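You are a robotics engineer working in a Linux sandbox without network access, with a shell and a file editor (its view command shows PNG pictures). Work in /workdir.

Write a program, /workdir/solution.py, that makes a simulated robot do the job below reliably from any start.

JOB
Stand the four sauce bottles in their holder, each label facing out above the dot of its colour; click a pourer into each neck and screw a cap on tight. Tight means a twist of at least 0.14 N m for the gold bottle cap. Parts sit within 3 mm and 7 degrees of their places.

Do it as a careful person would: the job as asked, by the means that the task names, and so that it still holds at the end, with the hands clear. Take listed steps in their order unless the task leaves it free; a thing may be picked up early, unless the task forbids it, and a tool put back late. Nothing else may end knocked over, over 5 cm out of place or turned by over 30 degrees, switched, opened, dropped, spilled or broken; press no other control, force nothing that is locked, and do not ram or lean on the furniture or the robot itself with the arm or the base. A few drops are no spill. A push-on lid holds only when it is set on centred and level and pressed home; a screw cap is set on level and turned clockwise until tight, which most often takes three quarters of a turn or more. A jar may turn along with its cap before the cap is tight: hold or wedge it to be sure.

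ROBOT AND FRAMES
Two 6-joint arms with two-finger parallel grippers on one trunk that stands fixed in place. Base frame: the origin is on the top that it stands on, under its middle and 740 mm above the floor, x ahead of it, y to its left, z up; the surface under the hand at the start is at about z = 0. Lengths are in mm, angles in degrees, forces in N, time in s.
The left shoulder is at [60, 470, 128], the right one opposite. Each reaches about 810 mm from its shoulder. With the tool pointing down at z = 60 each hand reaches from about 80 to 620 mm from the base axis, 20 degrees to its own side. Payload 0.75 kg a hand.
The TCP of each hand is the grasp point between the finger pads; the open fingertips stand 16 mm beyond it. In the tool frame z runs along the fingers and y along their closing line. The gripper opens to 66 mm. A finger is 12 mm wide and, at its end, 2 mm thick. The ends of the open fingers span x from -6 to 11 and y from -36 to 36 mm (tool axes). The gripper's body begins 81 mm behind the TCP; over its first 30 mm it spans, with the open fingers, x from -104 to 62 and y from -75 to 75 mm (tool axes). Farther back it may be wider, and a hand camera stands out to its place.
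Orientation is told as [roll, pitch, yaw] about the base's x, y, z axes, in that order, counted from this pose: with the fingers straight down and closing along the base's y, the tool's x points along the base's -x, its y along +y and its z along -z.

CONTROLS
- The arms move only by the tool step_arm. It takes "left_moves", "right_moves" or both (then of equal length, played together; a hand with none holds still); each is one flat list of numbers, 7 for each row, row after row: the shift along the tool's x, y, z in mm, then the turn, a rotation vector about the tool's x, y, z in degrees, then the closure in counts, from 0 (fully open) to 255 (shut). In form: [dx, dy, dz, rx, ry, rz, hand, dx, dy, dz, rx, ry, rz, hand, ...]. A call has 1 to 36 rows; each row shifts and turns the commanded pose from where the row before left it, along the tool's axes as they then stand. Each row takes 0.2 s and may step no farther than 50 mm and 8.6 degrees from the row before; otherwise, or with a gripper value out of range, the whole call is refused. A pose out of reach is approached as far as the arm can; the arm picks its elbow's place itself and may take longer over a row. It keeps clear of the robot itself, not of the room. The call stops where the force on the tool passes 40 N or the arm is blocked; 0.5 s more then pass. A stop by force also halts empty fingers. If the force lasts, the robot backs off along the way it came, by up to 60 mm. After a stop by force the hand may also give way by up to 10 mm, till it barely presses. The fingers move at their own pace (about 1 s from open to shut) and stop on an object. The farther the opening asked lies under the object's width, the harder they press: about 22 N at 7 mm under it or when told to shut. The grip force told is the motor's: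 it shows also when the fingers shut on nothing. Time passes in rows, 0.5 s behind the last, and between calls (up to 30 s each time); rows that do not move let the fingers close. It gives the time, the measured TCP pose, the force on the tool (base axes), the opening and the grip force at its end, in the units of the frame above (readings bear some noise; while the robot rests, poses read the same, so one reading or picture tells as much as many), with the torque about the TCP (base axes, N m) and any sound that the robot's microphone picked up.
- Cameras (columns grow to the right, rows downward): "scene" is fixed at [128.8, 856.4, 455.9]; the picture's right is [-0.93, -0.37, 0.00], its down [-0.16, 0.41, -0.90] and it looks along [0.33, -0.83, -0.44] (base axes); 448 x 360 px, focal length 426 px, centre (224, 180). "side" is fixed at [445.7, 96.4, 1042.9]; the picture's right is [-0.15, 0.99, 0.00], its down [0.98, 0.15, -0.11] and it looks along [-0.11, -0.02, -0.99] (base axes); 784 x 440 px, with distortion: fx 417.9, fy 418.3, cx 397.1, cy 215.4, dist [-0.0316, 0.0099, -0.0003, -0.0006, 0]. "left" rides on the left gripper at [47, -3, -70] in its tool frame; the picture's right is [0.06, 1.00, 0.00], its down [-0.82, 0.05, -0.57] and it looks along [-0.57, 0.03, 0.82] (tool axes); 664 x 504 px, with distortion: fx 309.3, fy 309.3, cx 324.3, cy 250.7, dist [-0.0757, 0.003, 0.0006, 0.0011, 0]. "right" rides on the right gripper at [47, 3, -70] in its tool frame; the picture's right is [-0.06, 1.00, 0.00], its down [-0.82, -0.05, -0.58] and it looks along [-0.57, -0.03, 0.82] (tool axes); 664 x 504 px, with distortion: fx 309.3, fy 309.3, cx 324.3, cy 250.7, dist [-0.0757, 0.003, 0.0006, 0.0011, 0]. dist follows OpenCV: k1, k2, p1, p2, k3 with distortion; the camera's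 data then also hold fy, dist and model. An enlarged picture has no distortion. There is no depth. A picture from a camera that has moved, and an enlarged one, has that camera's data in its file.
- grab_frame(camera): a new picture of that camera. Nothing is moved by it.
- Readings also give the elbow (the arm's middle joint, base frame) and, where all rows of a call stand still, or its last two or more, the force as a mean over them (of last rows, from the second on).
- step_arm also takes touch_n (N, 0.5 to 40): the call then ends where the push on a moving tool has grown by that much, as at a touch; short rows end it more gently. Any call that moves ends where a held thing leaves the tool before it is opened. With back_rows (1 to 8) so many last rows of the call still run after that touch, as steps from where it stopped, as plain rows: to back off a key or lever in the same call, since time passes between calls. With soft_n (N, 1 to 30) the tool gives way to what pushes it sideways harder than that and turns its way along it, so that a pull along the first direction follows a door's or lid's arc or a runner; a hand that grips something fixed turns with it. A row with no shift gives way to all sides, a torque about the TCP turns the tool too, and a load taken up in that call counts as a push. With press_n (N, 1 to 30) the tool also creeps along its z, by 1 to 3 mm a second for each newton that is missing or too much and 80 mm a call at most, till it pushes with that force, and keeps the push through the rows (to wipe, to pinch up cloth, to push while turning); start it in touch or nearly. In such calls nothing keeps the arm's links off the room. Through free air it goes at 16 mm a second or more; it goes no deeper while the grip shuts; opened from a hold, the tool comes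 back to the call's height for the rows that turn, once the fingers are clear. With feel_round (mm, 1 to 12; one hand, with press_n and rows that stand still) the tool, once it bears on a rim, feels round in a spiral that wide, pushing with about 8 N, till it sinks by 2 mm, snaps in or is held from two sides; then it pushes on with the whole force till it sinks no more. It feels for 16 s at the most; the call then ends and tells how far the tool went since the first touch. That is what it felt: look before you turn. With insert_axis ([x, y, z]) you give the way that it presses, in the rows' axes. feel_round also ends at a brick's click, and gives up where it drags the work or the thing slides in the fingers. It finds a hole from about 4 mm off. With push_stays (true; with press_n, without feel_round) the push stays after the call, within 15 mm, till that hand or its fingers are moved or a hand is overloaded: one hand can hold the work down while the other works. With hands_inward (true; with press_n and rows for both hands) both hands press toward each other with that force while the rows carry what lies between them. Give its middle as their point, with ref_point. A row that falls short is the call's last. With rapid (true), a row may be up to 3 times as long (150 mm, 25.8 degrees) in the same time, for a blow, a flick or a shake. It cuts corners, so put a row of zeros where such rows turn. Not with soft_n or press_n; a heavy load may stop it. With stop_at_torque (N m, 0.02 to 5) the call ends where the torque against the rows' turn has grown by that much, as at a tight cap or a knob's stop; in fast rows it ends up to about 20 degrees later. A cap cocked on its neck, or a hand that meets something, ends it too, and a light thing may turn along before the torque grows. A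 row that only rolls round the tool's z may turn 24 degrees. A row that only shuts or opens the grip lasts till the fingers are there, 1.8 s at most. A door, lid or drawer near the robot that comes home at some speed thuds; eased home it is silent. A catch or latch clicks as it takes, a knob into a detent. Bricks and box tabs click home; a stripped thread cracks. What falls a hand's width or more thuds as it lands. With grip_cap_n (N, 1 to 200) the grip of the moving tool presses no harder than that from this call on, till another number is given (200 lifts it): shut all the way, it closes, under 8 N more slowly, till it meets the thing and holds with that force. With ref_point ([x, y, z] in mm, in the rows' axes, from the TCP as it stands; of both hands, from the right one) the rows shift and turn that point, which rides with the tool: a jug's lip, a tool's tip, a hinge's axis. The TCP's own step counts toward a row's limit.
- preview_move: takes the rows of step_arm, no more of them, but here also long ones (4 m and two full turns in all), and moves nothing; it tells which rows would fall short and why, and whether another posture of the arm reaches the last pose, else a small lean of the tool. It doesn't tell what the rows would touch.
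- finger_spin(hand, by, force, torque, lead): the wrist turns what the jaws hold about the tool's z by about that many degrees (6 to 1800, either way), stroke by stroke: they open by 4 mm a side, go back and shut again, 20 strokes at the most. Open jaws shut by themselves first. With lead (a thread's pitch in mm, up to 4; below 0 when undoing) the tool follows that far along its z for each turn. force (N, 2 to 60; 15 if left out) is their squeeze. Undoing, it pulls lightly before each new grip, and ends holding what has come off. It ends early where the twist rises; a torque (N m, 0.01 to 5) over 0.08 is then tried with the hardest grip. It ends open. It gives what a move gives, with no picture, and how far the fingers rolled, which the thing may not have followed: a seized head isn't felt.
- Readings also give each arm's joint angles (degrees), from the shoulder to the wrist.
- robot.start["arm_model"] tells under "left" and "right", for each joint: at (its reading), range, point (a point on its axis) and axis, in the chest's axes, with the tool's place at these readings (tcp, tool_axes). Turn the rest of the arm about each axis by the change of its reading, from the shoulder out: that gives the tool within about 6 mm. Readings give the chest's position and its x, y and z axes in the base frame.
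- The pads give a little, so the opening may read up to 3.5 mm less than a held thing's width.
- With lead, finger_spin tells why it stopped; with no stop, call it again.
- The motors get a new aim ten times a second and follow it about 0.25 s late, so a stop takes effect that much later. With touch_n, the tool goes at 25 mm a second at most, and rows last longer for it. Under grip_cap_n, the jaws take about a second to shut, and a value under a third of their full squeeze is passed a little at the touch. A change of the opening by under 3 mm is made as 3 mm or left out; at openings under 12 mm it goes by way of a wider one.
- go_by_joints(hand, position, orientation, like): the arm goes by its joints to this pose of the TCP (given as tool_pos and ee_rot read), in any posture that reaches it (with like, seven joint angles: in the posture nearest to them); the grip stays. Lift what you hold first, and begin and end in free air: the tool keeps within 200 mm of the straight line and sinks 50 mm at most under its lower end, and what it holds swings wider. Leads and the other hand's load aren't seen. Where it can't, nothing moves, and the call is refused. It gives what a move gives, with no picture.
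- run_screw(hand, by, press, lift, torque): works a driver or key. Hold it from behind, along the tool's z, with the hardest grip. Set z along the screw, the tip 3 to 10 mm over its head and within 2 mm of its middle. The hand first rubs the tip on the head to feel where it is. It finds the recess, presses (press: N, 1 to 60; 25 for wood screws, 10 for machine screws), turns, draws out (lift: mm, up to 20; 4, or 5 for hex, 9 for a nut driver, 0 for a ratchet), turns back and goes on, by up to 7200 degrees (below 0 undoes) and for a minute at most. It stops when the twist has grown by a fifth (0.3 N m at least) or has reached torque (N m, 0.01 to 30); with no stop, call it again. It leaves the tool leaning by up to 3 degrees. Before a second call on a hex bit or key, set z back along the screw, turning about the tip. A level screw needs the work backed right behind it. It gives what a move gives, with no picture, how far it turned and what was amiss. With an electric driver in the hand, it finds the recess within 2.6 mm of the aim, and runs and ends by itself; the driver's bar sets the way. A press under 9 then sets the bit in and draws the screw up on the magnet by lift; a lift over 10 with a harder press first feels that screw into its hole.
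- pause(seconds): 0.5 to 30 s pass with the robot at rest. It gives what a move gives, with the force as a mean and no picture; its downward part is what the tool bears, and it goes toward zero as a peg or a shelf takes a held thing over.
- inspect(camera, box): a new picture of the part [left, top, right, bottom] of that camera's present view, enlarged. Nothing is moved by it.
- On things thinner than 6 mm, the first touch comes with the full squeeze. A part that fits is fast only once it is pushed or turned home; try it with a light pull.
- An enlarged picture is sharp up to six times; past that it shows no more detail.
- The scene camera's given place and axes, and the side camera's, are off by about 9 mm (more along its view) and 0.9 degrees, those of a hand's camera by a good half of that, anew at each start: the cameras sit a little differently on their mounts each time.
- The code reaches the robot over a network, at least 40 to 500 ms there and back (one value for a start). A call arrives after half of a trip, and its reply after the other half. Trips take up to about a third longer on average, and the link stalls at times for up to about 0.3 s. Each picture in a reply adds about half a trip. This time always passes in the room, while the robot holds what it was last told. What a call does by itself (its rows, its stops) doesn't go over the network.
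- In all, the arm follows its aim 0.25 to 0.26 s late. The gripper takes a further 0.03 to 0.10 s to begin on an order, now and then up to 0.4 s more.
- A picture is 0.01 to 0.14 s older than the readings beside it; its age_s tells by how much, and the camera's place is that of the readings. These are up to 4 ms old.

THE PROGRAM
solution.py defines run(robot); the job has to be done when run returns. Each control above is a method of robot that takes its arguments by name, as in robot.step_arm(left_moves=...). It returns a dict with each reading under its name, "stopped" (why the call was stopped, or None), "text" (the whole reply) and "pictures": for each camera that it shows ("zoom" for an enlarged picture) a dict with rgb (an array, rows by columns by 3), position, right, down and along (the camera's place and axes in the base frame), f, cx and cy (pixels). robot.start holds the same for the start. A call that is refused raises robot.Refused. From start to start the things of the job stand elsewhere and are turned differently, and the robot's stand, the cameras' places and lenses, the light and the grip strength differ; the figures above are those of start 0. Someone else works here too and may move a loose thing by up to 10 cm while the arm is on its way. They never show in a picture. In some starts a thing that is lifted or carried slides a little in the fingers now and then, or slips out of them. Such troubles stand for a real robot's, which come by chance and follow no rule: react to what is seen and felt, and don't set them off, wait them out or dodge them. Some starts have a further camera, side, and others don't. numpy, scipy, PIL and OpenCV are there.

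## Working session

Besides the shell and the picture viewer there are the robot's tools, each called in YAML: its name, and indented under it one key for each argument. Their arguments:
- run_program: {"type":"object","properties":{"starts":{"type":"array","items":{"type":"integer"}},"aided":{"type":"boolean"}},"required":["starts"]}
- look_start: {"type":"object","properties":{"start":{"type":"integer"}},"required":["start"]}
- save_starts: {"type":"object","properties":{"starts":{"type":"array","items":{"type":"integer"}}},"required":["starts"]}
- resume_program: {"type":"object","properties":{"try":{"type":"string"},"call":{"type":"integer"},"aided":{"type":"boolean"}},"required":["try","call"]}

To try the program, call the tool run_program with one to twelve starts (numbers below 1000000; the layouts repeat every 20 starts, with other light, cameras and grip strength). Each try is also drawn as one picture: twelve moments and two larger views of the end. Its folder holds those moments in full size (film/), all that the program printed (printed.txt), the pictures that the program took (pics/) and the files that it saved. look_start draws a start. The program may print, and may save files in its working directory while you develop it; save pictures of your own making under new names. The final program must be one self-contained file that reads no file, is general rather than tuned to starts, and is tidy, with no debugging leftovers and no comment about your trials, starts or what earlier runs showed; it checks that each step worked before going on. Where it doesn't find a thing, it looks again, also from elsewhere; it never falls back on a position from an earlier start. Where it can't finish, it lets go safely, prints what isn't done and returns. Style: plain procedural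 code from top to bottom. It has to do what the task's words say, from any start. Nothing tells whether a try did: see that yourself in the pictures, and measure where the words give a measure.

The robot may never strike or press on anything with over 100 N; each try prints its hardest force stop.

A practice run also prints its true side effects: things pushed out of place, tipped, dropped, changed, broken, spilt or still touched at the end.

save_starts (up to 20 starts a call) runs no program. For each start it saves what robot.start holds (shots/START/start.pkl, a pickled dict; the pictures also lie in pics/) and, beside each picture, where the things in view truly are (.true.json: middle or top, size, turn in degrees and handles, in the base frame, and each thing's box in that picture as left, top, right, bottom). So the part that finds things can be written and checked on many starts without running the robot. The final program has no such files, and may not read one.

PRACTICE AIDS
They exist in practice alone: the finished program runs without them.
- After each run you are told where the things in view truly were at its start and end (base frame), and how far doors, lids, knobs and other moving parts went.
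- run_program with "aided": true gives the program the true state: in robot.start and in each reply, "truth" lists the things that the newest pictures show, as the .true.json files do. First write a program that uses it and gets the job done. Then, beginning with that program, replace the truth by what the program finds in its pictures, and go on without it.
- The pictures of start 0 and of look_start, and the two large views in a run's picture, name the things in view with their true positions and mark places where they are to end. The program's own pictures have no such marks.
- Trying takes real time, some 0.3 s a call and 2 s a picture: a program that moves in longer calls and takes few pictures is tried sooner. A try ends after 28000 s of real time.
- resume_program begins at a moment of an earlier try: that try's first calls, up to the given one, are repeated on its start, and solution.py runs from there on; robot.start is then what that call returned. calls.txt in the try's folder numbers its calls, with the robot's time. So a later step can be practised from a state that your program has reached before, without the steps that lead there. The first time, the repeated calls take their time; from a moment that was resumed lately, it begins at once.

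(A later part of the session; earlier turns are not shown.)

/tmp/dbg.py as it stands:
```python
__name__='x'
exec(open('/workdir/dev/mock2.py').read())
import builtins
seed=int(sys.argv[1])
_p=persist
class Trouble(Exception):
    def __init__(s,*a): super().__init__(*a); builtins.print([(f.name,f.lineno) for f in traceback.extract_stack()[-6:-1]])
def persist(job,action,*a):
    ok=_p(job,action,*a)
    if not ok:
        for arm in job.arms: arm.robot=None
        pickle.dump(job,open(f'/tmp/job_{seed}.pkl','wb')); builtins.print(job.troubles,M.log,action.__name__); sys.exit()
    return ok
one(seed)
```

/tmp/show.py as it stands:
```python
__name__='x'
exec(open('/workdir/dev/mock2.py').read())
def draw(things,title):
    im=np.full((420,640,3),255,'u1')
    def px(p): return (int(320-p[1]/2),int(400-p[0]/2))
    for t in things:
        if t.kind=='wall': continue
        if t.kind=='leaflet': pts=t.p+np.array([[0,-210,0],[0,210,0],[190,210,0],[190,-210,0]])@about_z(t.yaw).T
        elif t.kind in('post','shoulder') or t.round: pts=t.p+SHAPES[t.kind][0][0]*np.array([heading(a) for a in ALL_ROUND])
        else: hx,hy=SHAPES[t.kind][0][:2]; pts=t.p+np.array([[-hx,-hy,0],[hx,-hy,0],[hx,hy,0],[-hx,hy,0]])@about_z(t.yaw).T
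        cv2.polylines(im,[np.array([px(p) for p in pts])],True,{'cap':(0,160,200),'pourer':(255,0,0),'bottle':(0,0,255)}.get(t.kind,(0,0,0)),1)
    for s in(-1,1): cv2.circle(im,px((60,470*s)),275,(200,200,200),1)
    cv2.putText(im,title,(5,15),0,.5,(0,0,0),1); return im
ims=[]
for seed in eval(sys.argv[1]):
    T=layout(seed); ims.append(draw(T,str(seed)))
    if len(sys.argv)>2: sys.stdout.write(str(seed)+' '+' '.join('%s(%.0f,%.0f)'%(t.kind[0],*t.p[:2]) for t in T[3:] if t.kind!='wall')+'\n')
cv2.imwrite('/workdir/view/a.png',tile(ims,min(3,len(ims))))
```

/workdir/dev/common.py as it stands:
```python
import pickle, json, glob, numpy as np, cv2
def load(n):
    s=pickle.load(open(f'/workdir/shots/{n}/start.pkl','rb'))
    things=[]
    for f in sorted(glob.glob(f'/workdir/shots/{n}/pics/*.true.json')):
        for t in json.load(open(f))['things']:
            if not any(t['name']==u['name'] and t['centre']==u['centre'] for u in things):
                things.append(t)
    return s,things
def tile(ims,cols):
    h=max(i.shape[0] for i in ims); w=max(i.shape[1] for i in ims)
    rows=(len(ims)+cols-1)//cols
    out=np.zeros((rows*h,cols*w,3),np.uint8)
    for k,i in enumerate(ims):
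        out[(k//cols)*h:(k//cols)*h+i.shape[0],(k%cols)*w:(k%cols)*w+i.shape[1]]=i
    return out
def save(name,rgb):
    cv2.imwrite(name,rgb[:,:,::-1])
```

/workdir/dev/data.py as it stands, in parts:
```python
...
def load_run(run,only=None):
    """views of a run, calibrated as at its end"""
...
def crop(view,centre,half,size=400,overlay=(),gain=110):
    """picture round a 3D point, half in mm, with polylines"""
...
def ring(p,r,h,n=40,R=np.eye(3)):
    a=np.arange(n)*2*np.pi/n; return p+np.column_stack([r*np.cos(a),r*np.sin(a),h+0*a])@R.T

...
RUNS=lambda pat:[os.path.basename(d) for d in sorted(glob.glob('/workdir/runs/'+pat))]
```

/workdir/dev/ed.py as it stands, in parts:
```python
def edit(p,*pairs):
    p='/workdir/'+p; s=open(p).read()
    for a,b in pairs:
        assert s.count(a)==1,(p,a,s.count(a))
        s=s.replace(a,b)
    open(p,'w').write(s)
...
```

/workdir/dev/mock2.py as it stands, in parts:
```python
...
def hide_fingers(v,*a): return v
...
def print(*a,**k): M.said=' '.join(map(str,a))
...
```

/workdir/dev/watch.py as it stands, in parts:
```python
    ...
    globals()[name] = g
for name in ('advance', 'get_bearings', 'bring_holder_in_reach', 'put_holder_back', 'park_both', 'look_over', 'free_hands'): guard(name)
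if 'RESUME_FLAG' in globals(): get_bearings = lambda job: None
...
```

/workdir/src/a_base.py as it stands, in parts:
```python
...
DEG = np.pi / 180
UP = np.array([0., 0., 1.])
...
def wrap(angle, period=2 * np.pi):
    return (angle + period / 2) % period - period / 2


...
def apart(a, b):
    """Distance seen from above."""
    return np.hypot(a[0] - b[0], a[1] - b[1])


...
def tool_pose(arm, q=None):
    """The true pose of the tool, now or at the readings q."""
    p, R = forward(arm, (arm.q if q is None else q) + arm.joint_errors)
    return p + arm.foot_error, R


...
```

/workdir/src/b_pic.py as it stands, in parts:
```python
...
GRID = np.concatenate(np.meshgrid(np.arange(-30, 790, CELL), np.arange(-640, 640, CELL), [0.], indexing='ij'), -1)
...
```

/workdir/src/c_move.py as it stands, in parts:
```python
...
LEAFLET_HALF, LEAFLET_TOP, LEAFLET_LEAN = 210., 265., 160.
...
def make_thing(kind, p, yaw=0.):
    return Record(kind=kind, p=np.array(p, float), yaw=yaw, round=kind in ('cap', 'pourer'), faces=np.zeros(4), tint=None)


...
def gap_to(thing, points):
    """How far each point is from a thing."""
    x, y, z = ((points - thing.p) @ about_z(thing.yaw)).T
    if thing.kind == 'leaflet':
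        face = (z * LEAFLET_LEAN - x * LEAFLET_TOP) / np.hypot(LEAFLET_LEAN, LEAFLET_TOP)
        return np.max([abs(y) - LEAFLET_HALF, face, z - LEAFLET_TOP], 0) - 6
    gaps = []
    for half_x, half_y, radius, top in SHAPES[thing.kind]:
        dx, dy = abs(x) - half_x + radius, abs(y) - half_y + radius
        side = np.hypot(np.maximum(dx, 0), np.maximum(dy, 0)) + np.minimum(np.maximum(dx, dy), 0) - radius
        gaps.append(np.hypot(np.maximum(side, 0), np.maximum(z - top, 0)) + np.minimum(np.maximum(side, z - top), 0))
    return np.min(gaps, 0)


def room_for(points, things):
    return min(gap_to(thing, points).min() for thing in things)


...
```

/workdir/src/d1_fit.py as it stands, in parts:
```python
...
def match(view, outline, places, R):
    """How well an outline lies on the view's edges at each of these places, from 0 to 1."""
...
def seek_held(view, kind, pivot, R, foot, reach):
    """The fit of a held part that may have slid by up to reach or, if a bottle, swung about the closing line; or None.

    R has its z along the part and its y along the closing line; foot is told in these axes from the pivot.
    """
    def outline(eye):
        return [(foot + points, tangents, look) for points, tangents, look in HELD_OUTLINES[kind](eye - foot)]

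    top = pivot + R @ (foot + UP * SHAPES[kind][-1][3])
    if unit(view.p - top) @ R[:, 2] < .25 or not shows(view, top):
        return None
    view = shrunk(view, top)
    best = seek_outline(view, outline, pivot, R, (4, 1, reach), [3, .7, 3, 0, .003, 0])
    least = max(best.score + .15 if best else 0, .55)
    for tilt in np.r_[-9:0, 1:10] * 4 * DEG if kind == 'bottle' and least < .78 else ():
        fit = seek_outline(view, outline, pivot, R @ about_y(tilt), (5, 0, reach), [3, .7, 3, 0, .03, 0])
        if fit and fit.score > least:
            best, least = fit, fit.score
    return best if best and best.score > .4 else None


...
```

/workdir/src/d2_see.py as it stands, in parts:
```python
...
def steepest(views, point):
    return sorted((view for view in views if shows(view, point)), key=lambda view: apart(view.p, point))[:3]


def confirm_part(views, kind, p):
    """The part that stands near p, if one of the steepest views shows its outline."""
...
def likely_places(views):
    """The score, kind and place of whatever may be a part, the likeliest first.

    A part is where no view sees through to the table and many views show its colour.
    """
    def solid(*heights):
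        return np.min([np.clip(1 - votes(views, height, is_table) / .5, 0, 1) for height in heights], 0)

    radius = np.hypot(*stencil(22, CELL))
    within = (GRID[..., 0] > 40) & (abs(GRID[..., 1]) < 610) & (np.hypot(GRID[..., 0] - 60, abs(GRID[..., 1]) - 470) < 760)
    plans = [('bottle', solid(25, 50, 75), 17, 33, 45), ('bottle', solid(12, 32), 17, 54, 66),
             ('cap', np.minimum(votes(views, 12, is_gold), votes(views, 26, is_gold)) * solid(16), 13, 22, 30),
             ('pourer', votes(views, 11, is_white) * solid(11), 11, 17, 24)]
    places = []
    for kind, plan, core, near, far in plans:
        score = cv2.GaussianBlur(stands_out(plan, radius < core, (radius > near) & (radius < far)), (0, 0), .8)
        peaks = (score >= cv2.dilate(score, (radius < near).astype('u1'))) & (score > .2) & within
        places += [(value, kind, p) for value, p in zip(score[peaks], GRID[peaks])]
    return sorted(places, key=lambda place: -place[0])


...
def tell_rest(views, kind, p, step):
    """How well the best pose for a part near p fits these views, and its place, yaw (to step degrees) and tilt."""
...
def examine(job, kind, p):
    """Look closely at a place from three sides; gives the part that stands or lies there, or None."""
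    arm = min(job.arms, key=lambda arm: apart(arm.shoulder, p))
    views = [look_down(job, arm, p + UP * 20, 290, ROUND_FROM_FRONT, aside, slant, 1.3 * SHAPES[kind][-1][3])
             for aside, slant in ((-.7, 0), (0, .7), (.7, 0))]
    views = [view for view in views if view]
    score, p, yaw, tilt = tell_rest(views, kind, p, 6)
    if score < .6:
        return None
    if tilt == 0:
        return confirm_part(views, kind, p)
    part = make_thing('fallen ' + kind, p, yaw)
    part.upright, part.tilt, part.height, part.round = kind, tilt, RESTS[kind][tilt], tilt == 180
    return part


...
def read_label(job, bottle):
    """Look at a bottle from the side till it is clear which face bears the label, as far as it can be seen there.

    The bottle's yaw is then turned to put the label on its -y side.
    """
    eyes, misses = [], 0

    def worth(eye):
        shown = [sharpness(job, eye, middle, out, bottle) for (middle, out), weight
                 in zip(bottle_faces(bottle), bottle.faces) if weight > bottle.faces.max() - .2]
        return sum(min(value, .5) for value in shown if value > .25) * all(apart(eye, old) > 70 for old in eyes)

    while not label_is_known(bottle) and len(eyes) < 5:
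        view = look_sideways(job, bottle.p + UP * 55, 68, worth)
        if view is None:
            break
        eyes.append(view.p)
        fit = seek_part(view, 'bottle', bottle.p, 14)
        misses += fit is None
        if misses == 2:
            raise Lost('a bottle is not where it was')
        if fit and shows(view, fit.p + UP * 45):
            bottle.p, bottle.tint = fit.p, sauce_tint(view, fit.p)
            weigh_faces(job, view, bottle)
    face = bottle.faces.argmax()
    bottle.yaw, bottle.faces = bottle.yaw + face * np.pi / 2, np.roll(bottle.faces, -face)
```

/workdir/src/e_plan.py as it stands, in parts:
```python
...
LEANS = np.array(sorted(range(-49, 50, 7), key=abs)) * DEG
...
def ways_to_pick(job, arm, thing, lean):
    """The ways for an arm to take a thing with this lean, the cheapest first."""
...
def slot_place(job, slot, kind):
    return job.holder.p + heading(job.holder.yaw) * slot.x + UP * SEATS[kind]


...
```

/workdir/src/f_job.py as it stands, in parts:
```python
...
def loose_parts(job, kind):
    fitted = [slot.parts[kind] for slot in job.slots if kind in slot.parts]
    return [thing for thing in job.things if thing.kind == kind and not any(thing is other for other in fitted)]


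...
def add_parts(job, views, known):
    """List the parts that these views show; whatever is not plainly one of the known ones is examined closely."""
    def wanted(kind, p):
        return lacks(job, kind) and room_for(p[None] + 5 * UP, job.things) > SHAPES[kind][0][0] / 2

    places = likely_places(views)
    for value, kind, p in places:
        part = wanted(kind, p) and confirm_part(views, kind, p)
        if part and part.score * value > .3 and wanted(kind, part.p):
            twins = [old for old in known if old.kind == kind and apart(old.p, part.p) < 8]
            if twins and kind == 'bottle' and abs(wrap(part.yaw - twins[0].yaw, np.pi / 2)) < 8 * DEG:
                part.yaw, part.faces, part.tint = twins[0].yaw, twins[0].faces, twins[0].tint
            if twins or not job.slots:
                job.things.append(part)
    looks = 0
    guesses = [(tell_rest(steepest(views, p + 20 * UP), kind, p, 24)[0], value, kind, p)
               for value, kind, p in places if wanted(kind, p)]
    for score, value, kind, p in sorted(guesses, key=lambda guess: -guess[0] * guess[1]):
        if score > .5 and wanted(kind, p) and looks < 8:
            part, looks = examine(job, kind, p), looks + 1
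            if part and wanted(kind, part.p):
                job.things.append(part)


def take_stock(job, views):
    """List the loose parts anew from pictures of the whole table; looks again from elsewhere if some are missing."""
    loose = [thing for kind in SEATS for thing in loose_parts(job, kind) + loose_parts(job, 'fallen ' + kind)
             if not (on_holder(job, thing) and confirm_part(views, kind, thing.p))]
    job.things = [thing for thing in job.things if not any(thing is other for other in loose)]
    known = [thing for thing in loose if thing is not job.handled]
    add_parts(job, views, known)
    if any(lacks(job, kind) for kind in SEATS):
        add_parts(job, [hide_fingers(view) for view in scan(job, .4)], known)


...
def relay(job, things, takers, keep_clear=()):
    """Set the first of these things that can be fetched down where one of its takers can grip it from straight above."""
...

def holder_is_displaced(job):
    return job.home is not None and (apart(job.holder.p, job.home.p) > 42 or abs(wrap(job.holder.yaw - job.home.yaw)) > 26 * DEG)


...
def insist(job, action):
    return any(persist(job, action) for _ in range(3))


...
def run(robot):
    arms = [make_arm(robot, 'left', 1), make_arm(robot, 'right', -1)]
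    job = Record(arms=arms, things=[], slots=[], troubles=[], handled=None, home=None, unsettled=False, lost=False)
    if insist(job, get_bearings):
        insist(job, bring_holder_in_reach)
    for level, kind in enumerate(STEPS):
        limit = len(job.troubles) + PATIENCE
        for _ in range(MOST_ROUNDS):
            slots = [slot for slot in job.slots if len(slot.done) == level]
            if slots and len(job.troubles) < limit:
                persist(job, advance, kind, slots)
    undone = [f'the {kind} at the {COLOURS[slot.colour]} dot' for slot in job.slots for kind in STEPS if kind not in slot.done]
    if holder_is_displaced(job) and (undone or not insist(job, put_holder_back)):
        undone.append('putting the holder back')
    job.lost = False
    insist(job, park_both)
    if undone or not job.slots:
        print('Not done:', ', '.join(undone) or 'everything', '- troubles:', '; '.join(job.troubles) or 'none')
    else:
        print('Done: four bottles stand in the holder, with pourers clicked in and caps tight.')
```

```bash
cd /workdir; head -3 runs/034_start221/say.txt | cut -c1-260; cat > /tmp/v221.py <<'E'
exec(open('/workdir/dev/data.py').read())
job,views=load_run('034_start221',only=list(range(0,33)))
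views=[hide_fingers(v) for v in views][:12]
T={}
for v in views:
    for t in v.truth: T[(t.kind,round(t.p[0]),round(t.p[1]))]=t
print(sorted(T))
for value,kind,p in likely_places(views)[:22]:
    part=confirm_part(views,kind,p)
    print('%.2f'%value,kind,p,part and (part.p.round(0),round(float(part.score),2)))
p=np.array([340,-133,0.])
ims=[crop(v,p+UP*50,110,380,[(ring(p,12.85,104),(255,0,0))]) for v in steepest(views,p+104*UP)]
job,views=load_run('034_start231',only=[204,207])
for v in views:
    pp,R=tool_pose(v.arm,v.q); ims.append(crop(v,pp+R@[3,0,-30],50,380))
save('view/a.png',tile(ims,3))
E
python3 /tmp/v221.py
```

```text
45 survey [432.33  87.08   0.  ] 119.20 shift [8.33 0.08 0.  ]
66 stock h(432,87) l(558,119) w(986,0) w(0,918) w(0,-830) b(307,454) b(427,349) b(398,-310) b(341,-133) p(185,161) p(279,391) p(294,69) c(438,-169) c(195,-234) c(200,-130) p(207,102)
69 dots 119.20 [0 1 2 3]
[('bottle', 210, 48), ('bottle', 308, 453), ('bottle', 398, -310), ('bottle', 427, 349), ('cap', 194, -234), ('cap', 199, -130), ('cap', 345, -133), ('cap', 438, -167), ('holder', 432, 87), ('leaflet', 557, 121), ('pourer', 184, 161), ('pourer', 207, 103), ('pourer', 280, 391), ('pourer', 293, 70)]
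1.00 bottle [306. 464.   0.] (array([307., 454.,   0.]), 0.78)
1.00 bottle [309. 455.   0.] (array([307., 454.,   0.]), 0.78)
0.97 bottle [432. 347.   0.] (array([427., 349.,   0.]), 0.95)
0.93 bottle [ 402. -316.    0.] (array([ 398., -310.,    0.]), 0.86)
0.92 bottle [429. 347.   0.] (array([427., 349.,   0.]), 0.95)
0.91 bottle [ 198. -130.    0.] None
0.90 bottle [ 438. -166.    0.] None
0.90 bottle [ 195. -232.    0.] None
0.89 bottle [ 345. -133.    0.] (array([ 341., -133.,   -0.]), 0.4)
0.86 pourer [186. 161.   0.] (array([185., 161.,  -0.]), 1.0)
0.86 pourer [279. 389.   0.] (array([279., 391.,  -0.]), 1.0)
0.86 pourer [294.  68.   0.] (array([294.,  69.,  -0.]), 1.0)
0.86 bottle [ 396. -310.    0.] (array([ 398., -310.,    0.]), 0.86)
0.82 bottle [210.  50.   0.] (array([211.,  47.,   0.]), 0.95)
0.77 cap [ 435. -166.    0.] (array([ 438., -169.,   -0.]), 1.0)
0.77 bottle [369. 203.   0.] None
0.76 bottle [486. -19.   0.] None
0.73 bottle [450. 569.   0.] None
0.72 pourer [291. 479.   0.] None
0.67 bottle [ 777. -295.    0.] None
0.67 bottle [447. 563.   0.] None
0.67 bottle [ 777. -460.    0.] None
```

View /workdir/view/a.png

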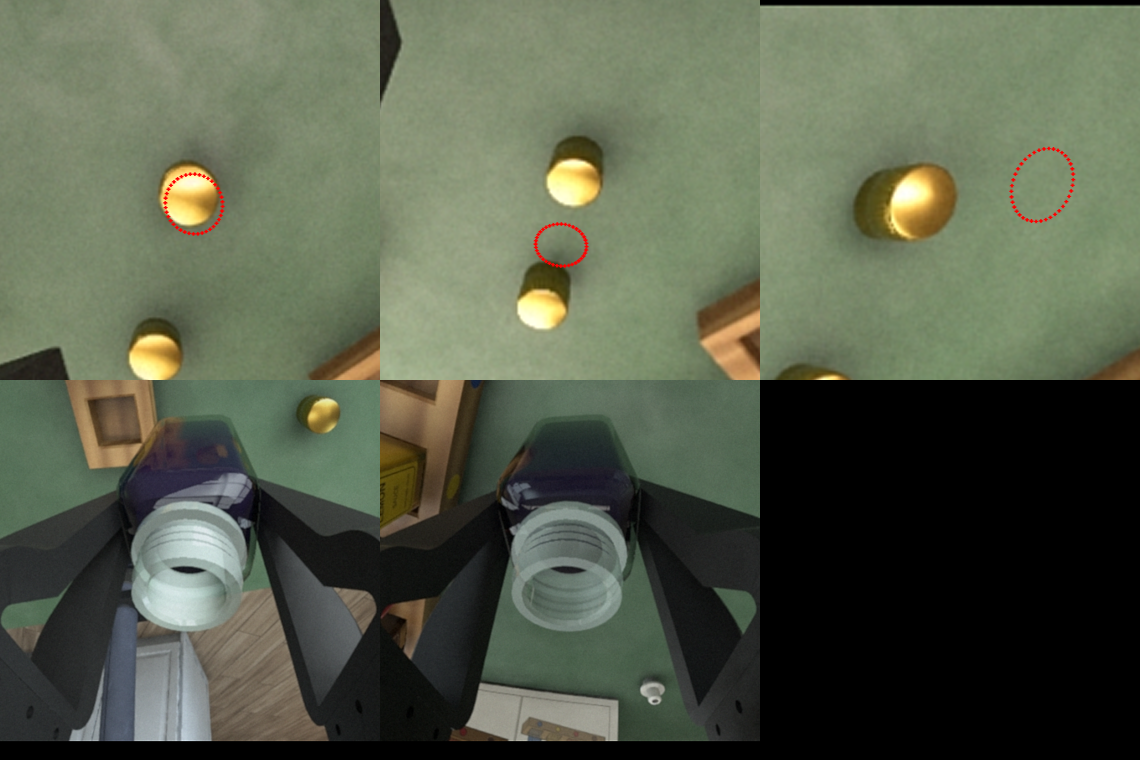

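```bash
cd /workdir; python3 - <<'E'
import glob,re
n=0
for f in sorted(glob.glob('runs/0[23]*/say.txt')):
    prev=None
    for l in open(f):
        m=re.match(r'(\d+)\s+in hand \[(.*?)\] lean ([\d.]+) (\S+) w (\S+) at \[(.*?)\] err \[(.*?)\] tilt (\d+)',l)
        if m and float(m[5])>38:
            n+=1; lean=float(m[3]); tilt=int(m[8]); e=[float(x) for x in m[7].split()]
            if abs(lean-tilt)>4 or (lean>5 and tilt>5) or m[4]=='None' or float(m[4])<.5: print(f[5:-8],m[1],'lean',lean,'score',m[4],'true',tilt,'err',e)
print(n)
E
```

```text
020_start14 1254 lean 0.2 score 0.84 true 90 err [-2.3, -0.3, 1.4]
020_start16 615 lean 0.4 score 0.71 true 90 err [1.0, -0.1, -0.3]
021_start3 81 lean 0.4 score 0.45 true 1 err [-0.4, -0.5, 0.7]
022_start40 119 lean 0.6 score None true 1 err [-1.6, 0.1, 0.7]
022_start45 75 lean 0.3 score 0.47 true 1 err [-0.7, -0.8, 0.8]
024_start117 129 lean 2.0 score 0.44 true 2 err [-0.1, 0.8, 1.4]
024_start60 116 lean 0.6 score None true 0 err [-2.4, 2.1, 5.8]
025_start137 131 lean 1.8 score 0.41 true 2 err [1.4, 1.4, -0.7]
031_start160 123 lean 0.5 score None true 1 err [-2.3, -1.0, 1.8]
031_start164 73 lean 0.8 score 0.48 true 1 err [1.0, 1.2, 1.0]
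031_start164 149 lean 0.7 score 0.47 true 1 err [0.2, -0.3, 0.3]
031_start173 247 lean 0.3 score 0.84 true 90 err [0.6, -0.7, 0.3]
031_start173 496 lean 5.8 score 0.85 true 6 err [-4.1, -1.2, 3.3]
031_start173 498 lean 8.3 score 0.90 true 8 err [6.1, 5.2, 3.6]
033_start215 202 lean 1.1 score 0.81 true 91 err [0.1, -0.7, 7.6]
033_start217 195 lean 0.2 score 0.64 true 90 err [-5.0, 0.5, 4.1]
034_start231 204 lean 9.6 score 0.61 true 2 err [-14.5, 1.5, 1.4]
034_start231 207 lean 8.7 score 0.90 true 9 err [-4.6, -2.3, 4.8]
1209
```

```bash
cd /workdir; cp -r src dev/src_034; cat > /tmp/e.py <<'E'
exec(open('/workdir/dev/ed.py').read())
edit('src/c_move.py',("z - LEAFLET_TOP], 0) - 6","z - LEAFLET_TOP], 0) - 2"))
edit('src/d1_fit.py',("least = max(best.score + .15 if best else 0, .55)","least = max(best.score + .15 if best else 0, .68)"))
edit('src/d2_see.py',
('''    """The score, kind and place of whatever may be a part, the likeliest first.
''','''    """The kind, place and likelihood of whatever may be a part.
'''),
('''        places += [(value, kind, p) for value, p in zip(score[peaks], GRID[peaks])]
    return sorted(places, key=lambda place: -place[0])
''','''        places += [Record(kind=kind, p=p, value=value) for value, p in zip(score[peaks], GRID[peaks])]
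    return places
'''),
('''    score, p, yaw, tilt = tell_rest(views, kind, p, 6)
    if score < .6:
        return None
    if tilt == 0:
        return confirm_part(views, kind, p)
    part = make_thing('fallen ' + kind, p, yaw)
''','''    score, at, yaw, tilt = tell_rest(views, kind, p, 6)
    if score < .6:
        part = confirm_part(views, kind, p)
        return part if part and part.score > .75 else None
    if tilt == 0:
        return confirm_part(views, kind, at)
    part = make_thing('fallen ' + kind, at, yaw)
'''),
('''        if misses == 2:
            raise''','''        if misses == 2:
            job.handled = bottle
            raise'''))
s=open('src/f_job.py').read()
a=s.index("    places = likely_places(views)\n"); b=s.index("def take_stock")
s=s[:a]+'''    def best_first():
        return sorted(places, key=lambda place: -place.score * place.value)

    places = [place for place in likely_places(views) if wanted(place.kind, place.p)]
    for place in places:
        place.part = confirm_part(views, place.kind, place.p)
        place.score = place.part.score if place.part else 0.
    for part in [place.part for place in best_first() if place.score * place.value > .3]:
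        twins = [old for old in known if old.kind == part.kind and apart(old.p, part.p) < 8]
        if twins and part.kind == 'bottle' and abs(wrap(part.yaw - twins[0].yaw, np.pi / 2)) < 8 * DEG:
            part.yaw, part.faces, part.tint = twins[0].yaw, twins[0].faces, twins[0].tint
        if wanted(part.kind, part.p) and (twins or not job.slots):
            job.things.append(part)
    places, looks = [place for place in places if wanted(place.kind, place.p)], 0
    for place in places:
        place.score = max(place.score, tell_rest(steepest(views, place.p + 20 * UP), place.kind, place.p, 24)[0])
    for place in best_first():
        if place.score > .5 and wanted(place.kind, place.p) and looks < 8:
            part, looks = examine(job, place.kind, place.p), looks + 1
            if part and wanted(place.kind, part.p):
                job.things.append(part)


'''+s[b:]
open('src/f_job.py','w').write(s)
E
python3 /tmp/e.py; pkill -f mock2.py; cat /tmp/m0.txt /tmp/m1.txt | sort -n | grep -E "Not|\{|\(.*\[" | cut -c1-200;  cat /tmp/m0.txt /tmp/m1.txt | wc -l
cat > /tmp/stock.py <<'E'
exec(open('/workdir/dev/data.py').read())
import time
cv2.setNumThreads(1)
asked=[]
def examine(job,kind,p): asked.append((kind,p.round())); return None
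for run in [r for pat in sys.argv[1:] for r in RUNS(pat)]:
    try: job,views=load_run(run,only=list(range(0,34)))
    except Exception as e: print(run,e); continue
    views=[hide_fingers(v) for v in views if not v.zoom][:12]
    T={}
    for v in views:
        for t in v.truth: T[(t.kind,round(t.p[0]/8),round(t.p[1]/8))]=t
    h=[t for t in T.values() if t.kind=='holder'][0]
    job.things=[t for t in job.things if t.kind in('post','shoulder','leaflet','wall')]+[h]; job.slots=[]; n=len(job.things)
    t0=time.time(); asked.clear(); add_parts(job,views,[])
    bad=[(t.kind,t.p.round(),round(float(t.score),2)) for t in job.things[n:] if min([apart(t.p,u.p) for u in T.values() if u.kind==t.kind]+[99])>9]
    print(run,len(job.things)-n,bad or '',asked or '','%.1fs'%(time.time()-t0),flush=True)
E
(python3 /tmp/stock.py '031*' '034*' > /tmp/s0.txt 2>&1 &) ; python3 /tmp/stock.py '033*' '025*' > /tmp/s1.txt 2>&1; sleep 20; cat /tmp/s0.txt /tmp/s1.txt | awk '{ if ($2!=12 || NF>3) print; else n++ } END {print n, "fine"}' | cut -c1-250; tail -3 /tmp/s0.txt
```

```text
116 Not  b p p p LOOK {'no way was found to fetch a cap': 2}  53s
44
034_start231 11   7.5s
025_start142 12 [('bottle', array([ 551., -314.,    0.]), 0.96)]  5.2s
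46 fine
034_start233 12   5.3s
034_start236 12   5.0s
034_start237 12   5.6s
```

```bash
cd /workdir; python3 /tmp/dbg.py 116 | tail -3; python3 /tmp/show.py '[116]' 1; grep -m3 -E "stock|EXAM" runs/034_start231/say.txt | cut -c1-250
```

```text
['no way was found to fetch a cap'] ['b', 'p', 'p', 'p'] advance
116 l(519,158) h(207,-64) b(325,-277) b(467,176) b(471,-208) b(171,223) p(448,344) p(257,369) p(175,326) p(362,414) c(423,-365) c(124,-121) c(357,-178) c(533,-336)
70 stock h(297,-74) l(504,-61) w(935,0) w(0,873) w(0,-920) b(394,154) b(442,-237) b(409,241) b(331,-451) p(170,337) p(289,155) c(267,-305) p(619,243) c(145,-254) c(329,-174) c(252,-238) p(456,177)
328 EXAMINE pourer [336.  59.   0.] -> [pourer [334.18  59.66  -0.  ] 0 yaw 0] 0.93 err [ 1.2 -0.2 -0. ] tilt 0
328 stock h(297,-74) l(504,-61) w(935,0) w(0,873) w(0,-920) b(334,-81) b(261,-68) b(188,-55) b(405,-97) p(406,-97) p(170,336) c(267,-305) c(252,-240) c(146,-254) p(619,243) c(329,-174) p(334,60)
```

View /workdir/view/a.png

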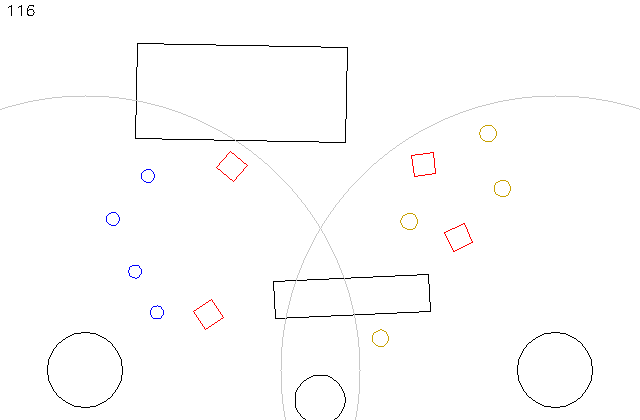

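```bash
cd /workdir; cat > /tmp/e.py <<'E'
exec(open('/workdir/dev/ed.py').read())
edit('src/f_job.py',
('''def holder_is_displaced(job):''','''def clear_round_holder(job):
    """Move away any pourer or cap that no hand could fetch once the holder is full."""
    bottles = [make_thing('bottle', slot_place(job, slot, 'bottle') + 18 * UP, job.holder.yaw) for slot in job.slots]
    later = Record(things=[thing for thing in job.things if thing.kind != 'bottle'] + bottles)
    for thing in loose_parts(job, 'pourer') + loose_parts(job, 'cap'):
        ways = (ways_to_pick(later, arm, thing, lean) for lean, arm in product(LEANS, job.arms))
        if room_for(thing.p[None], bottles) < 110 and not any(ways):
            relay(job, [thing], [job.arms])


def holder_is_displaced(job):'''),
('''        insist(job, bring_holder_in_reach)
    for level''','''        insist(job, bring_holder_in_reach)
        insist(job, clear_round_holder)
    for level'''))
E
python3 /tmp/e.py; sed -i "s/'put_holder_back', 'park_both'/'put_holder_back', 'clear_round_holder', 'park_both'/" dev/watch.py; python3 dev/mock2.py '[116]'; ./mk.sh; (nohup python3 dev/mock2.py 'range(134,260)' > /tmp/m0.txt 2>&1 &)
```

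```text
116 Done c b p p p c   52s
```

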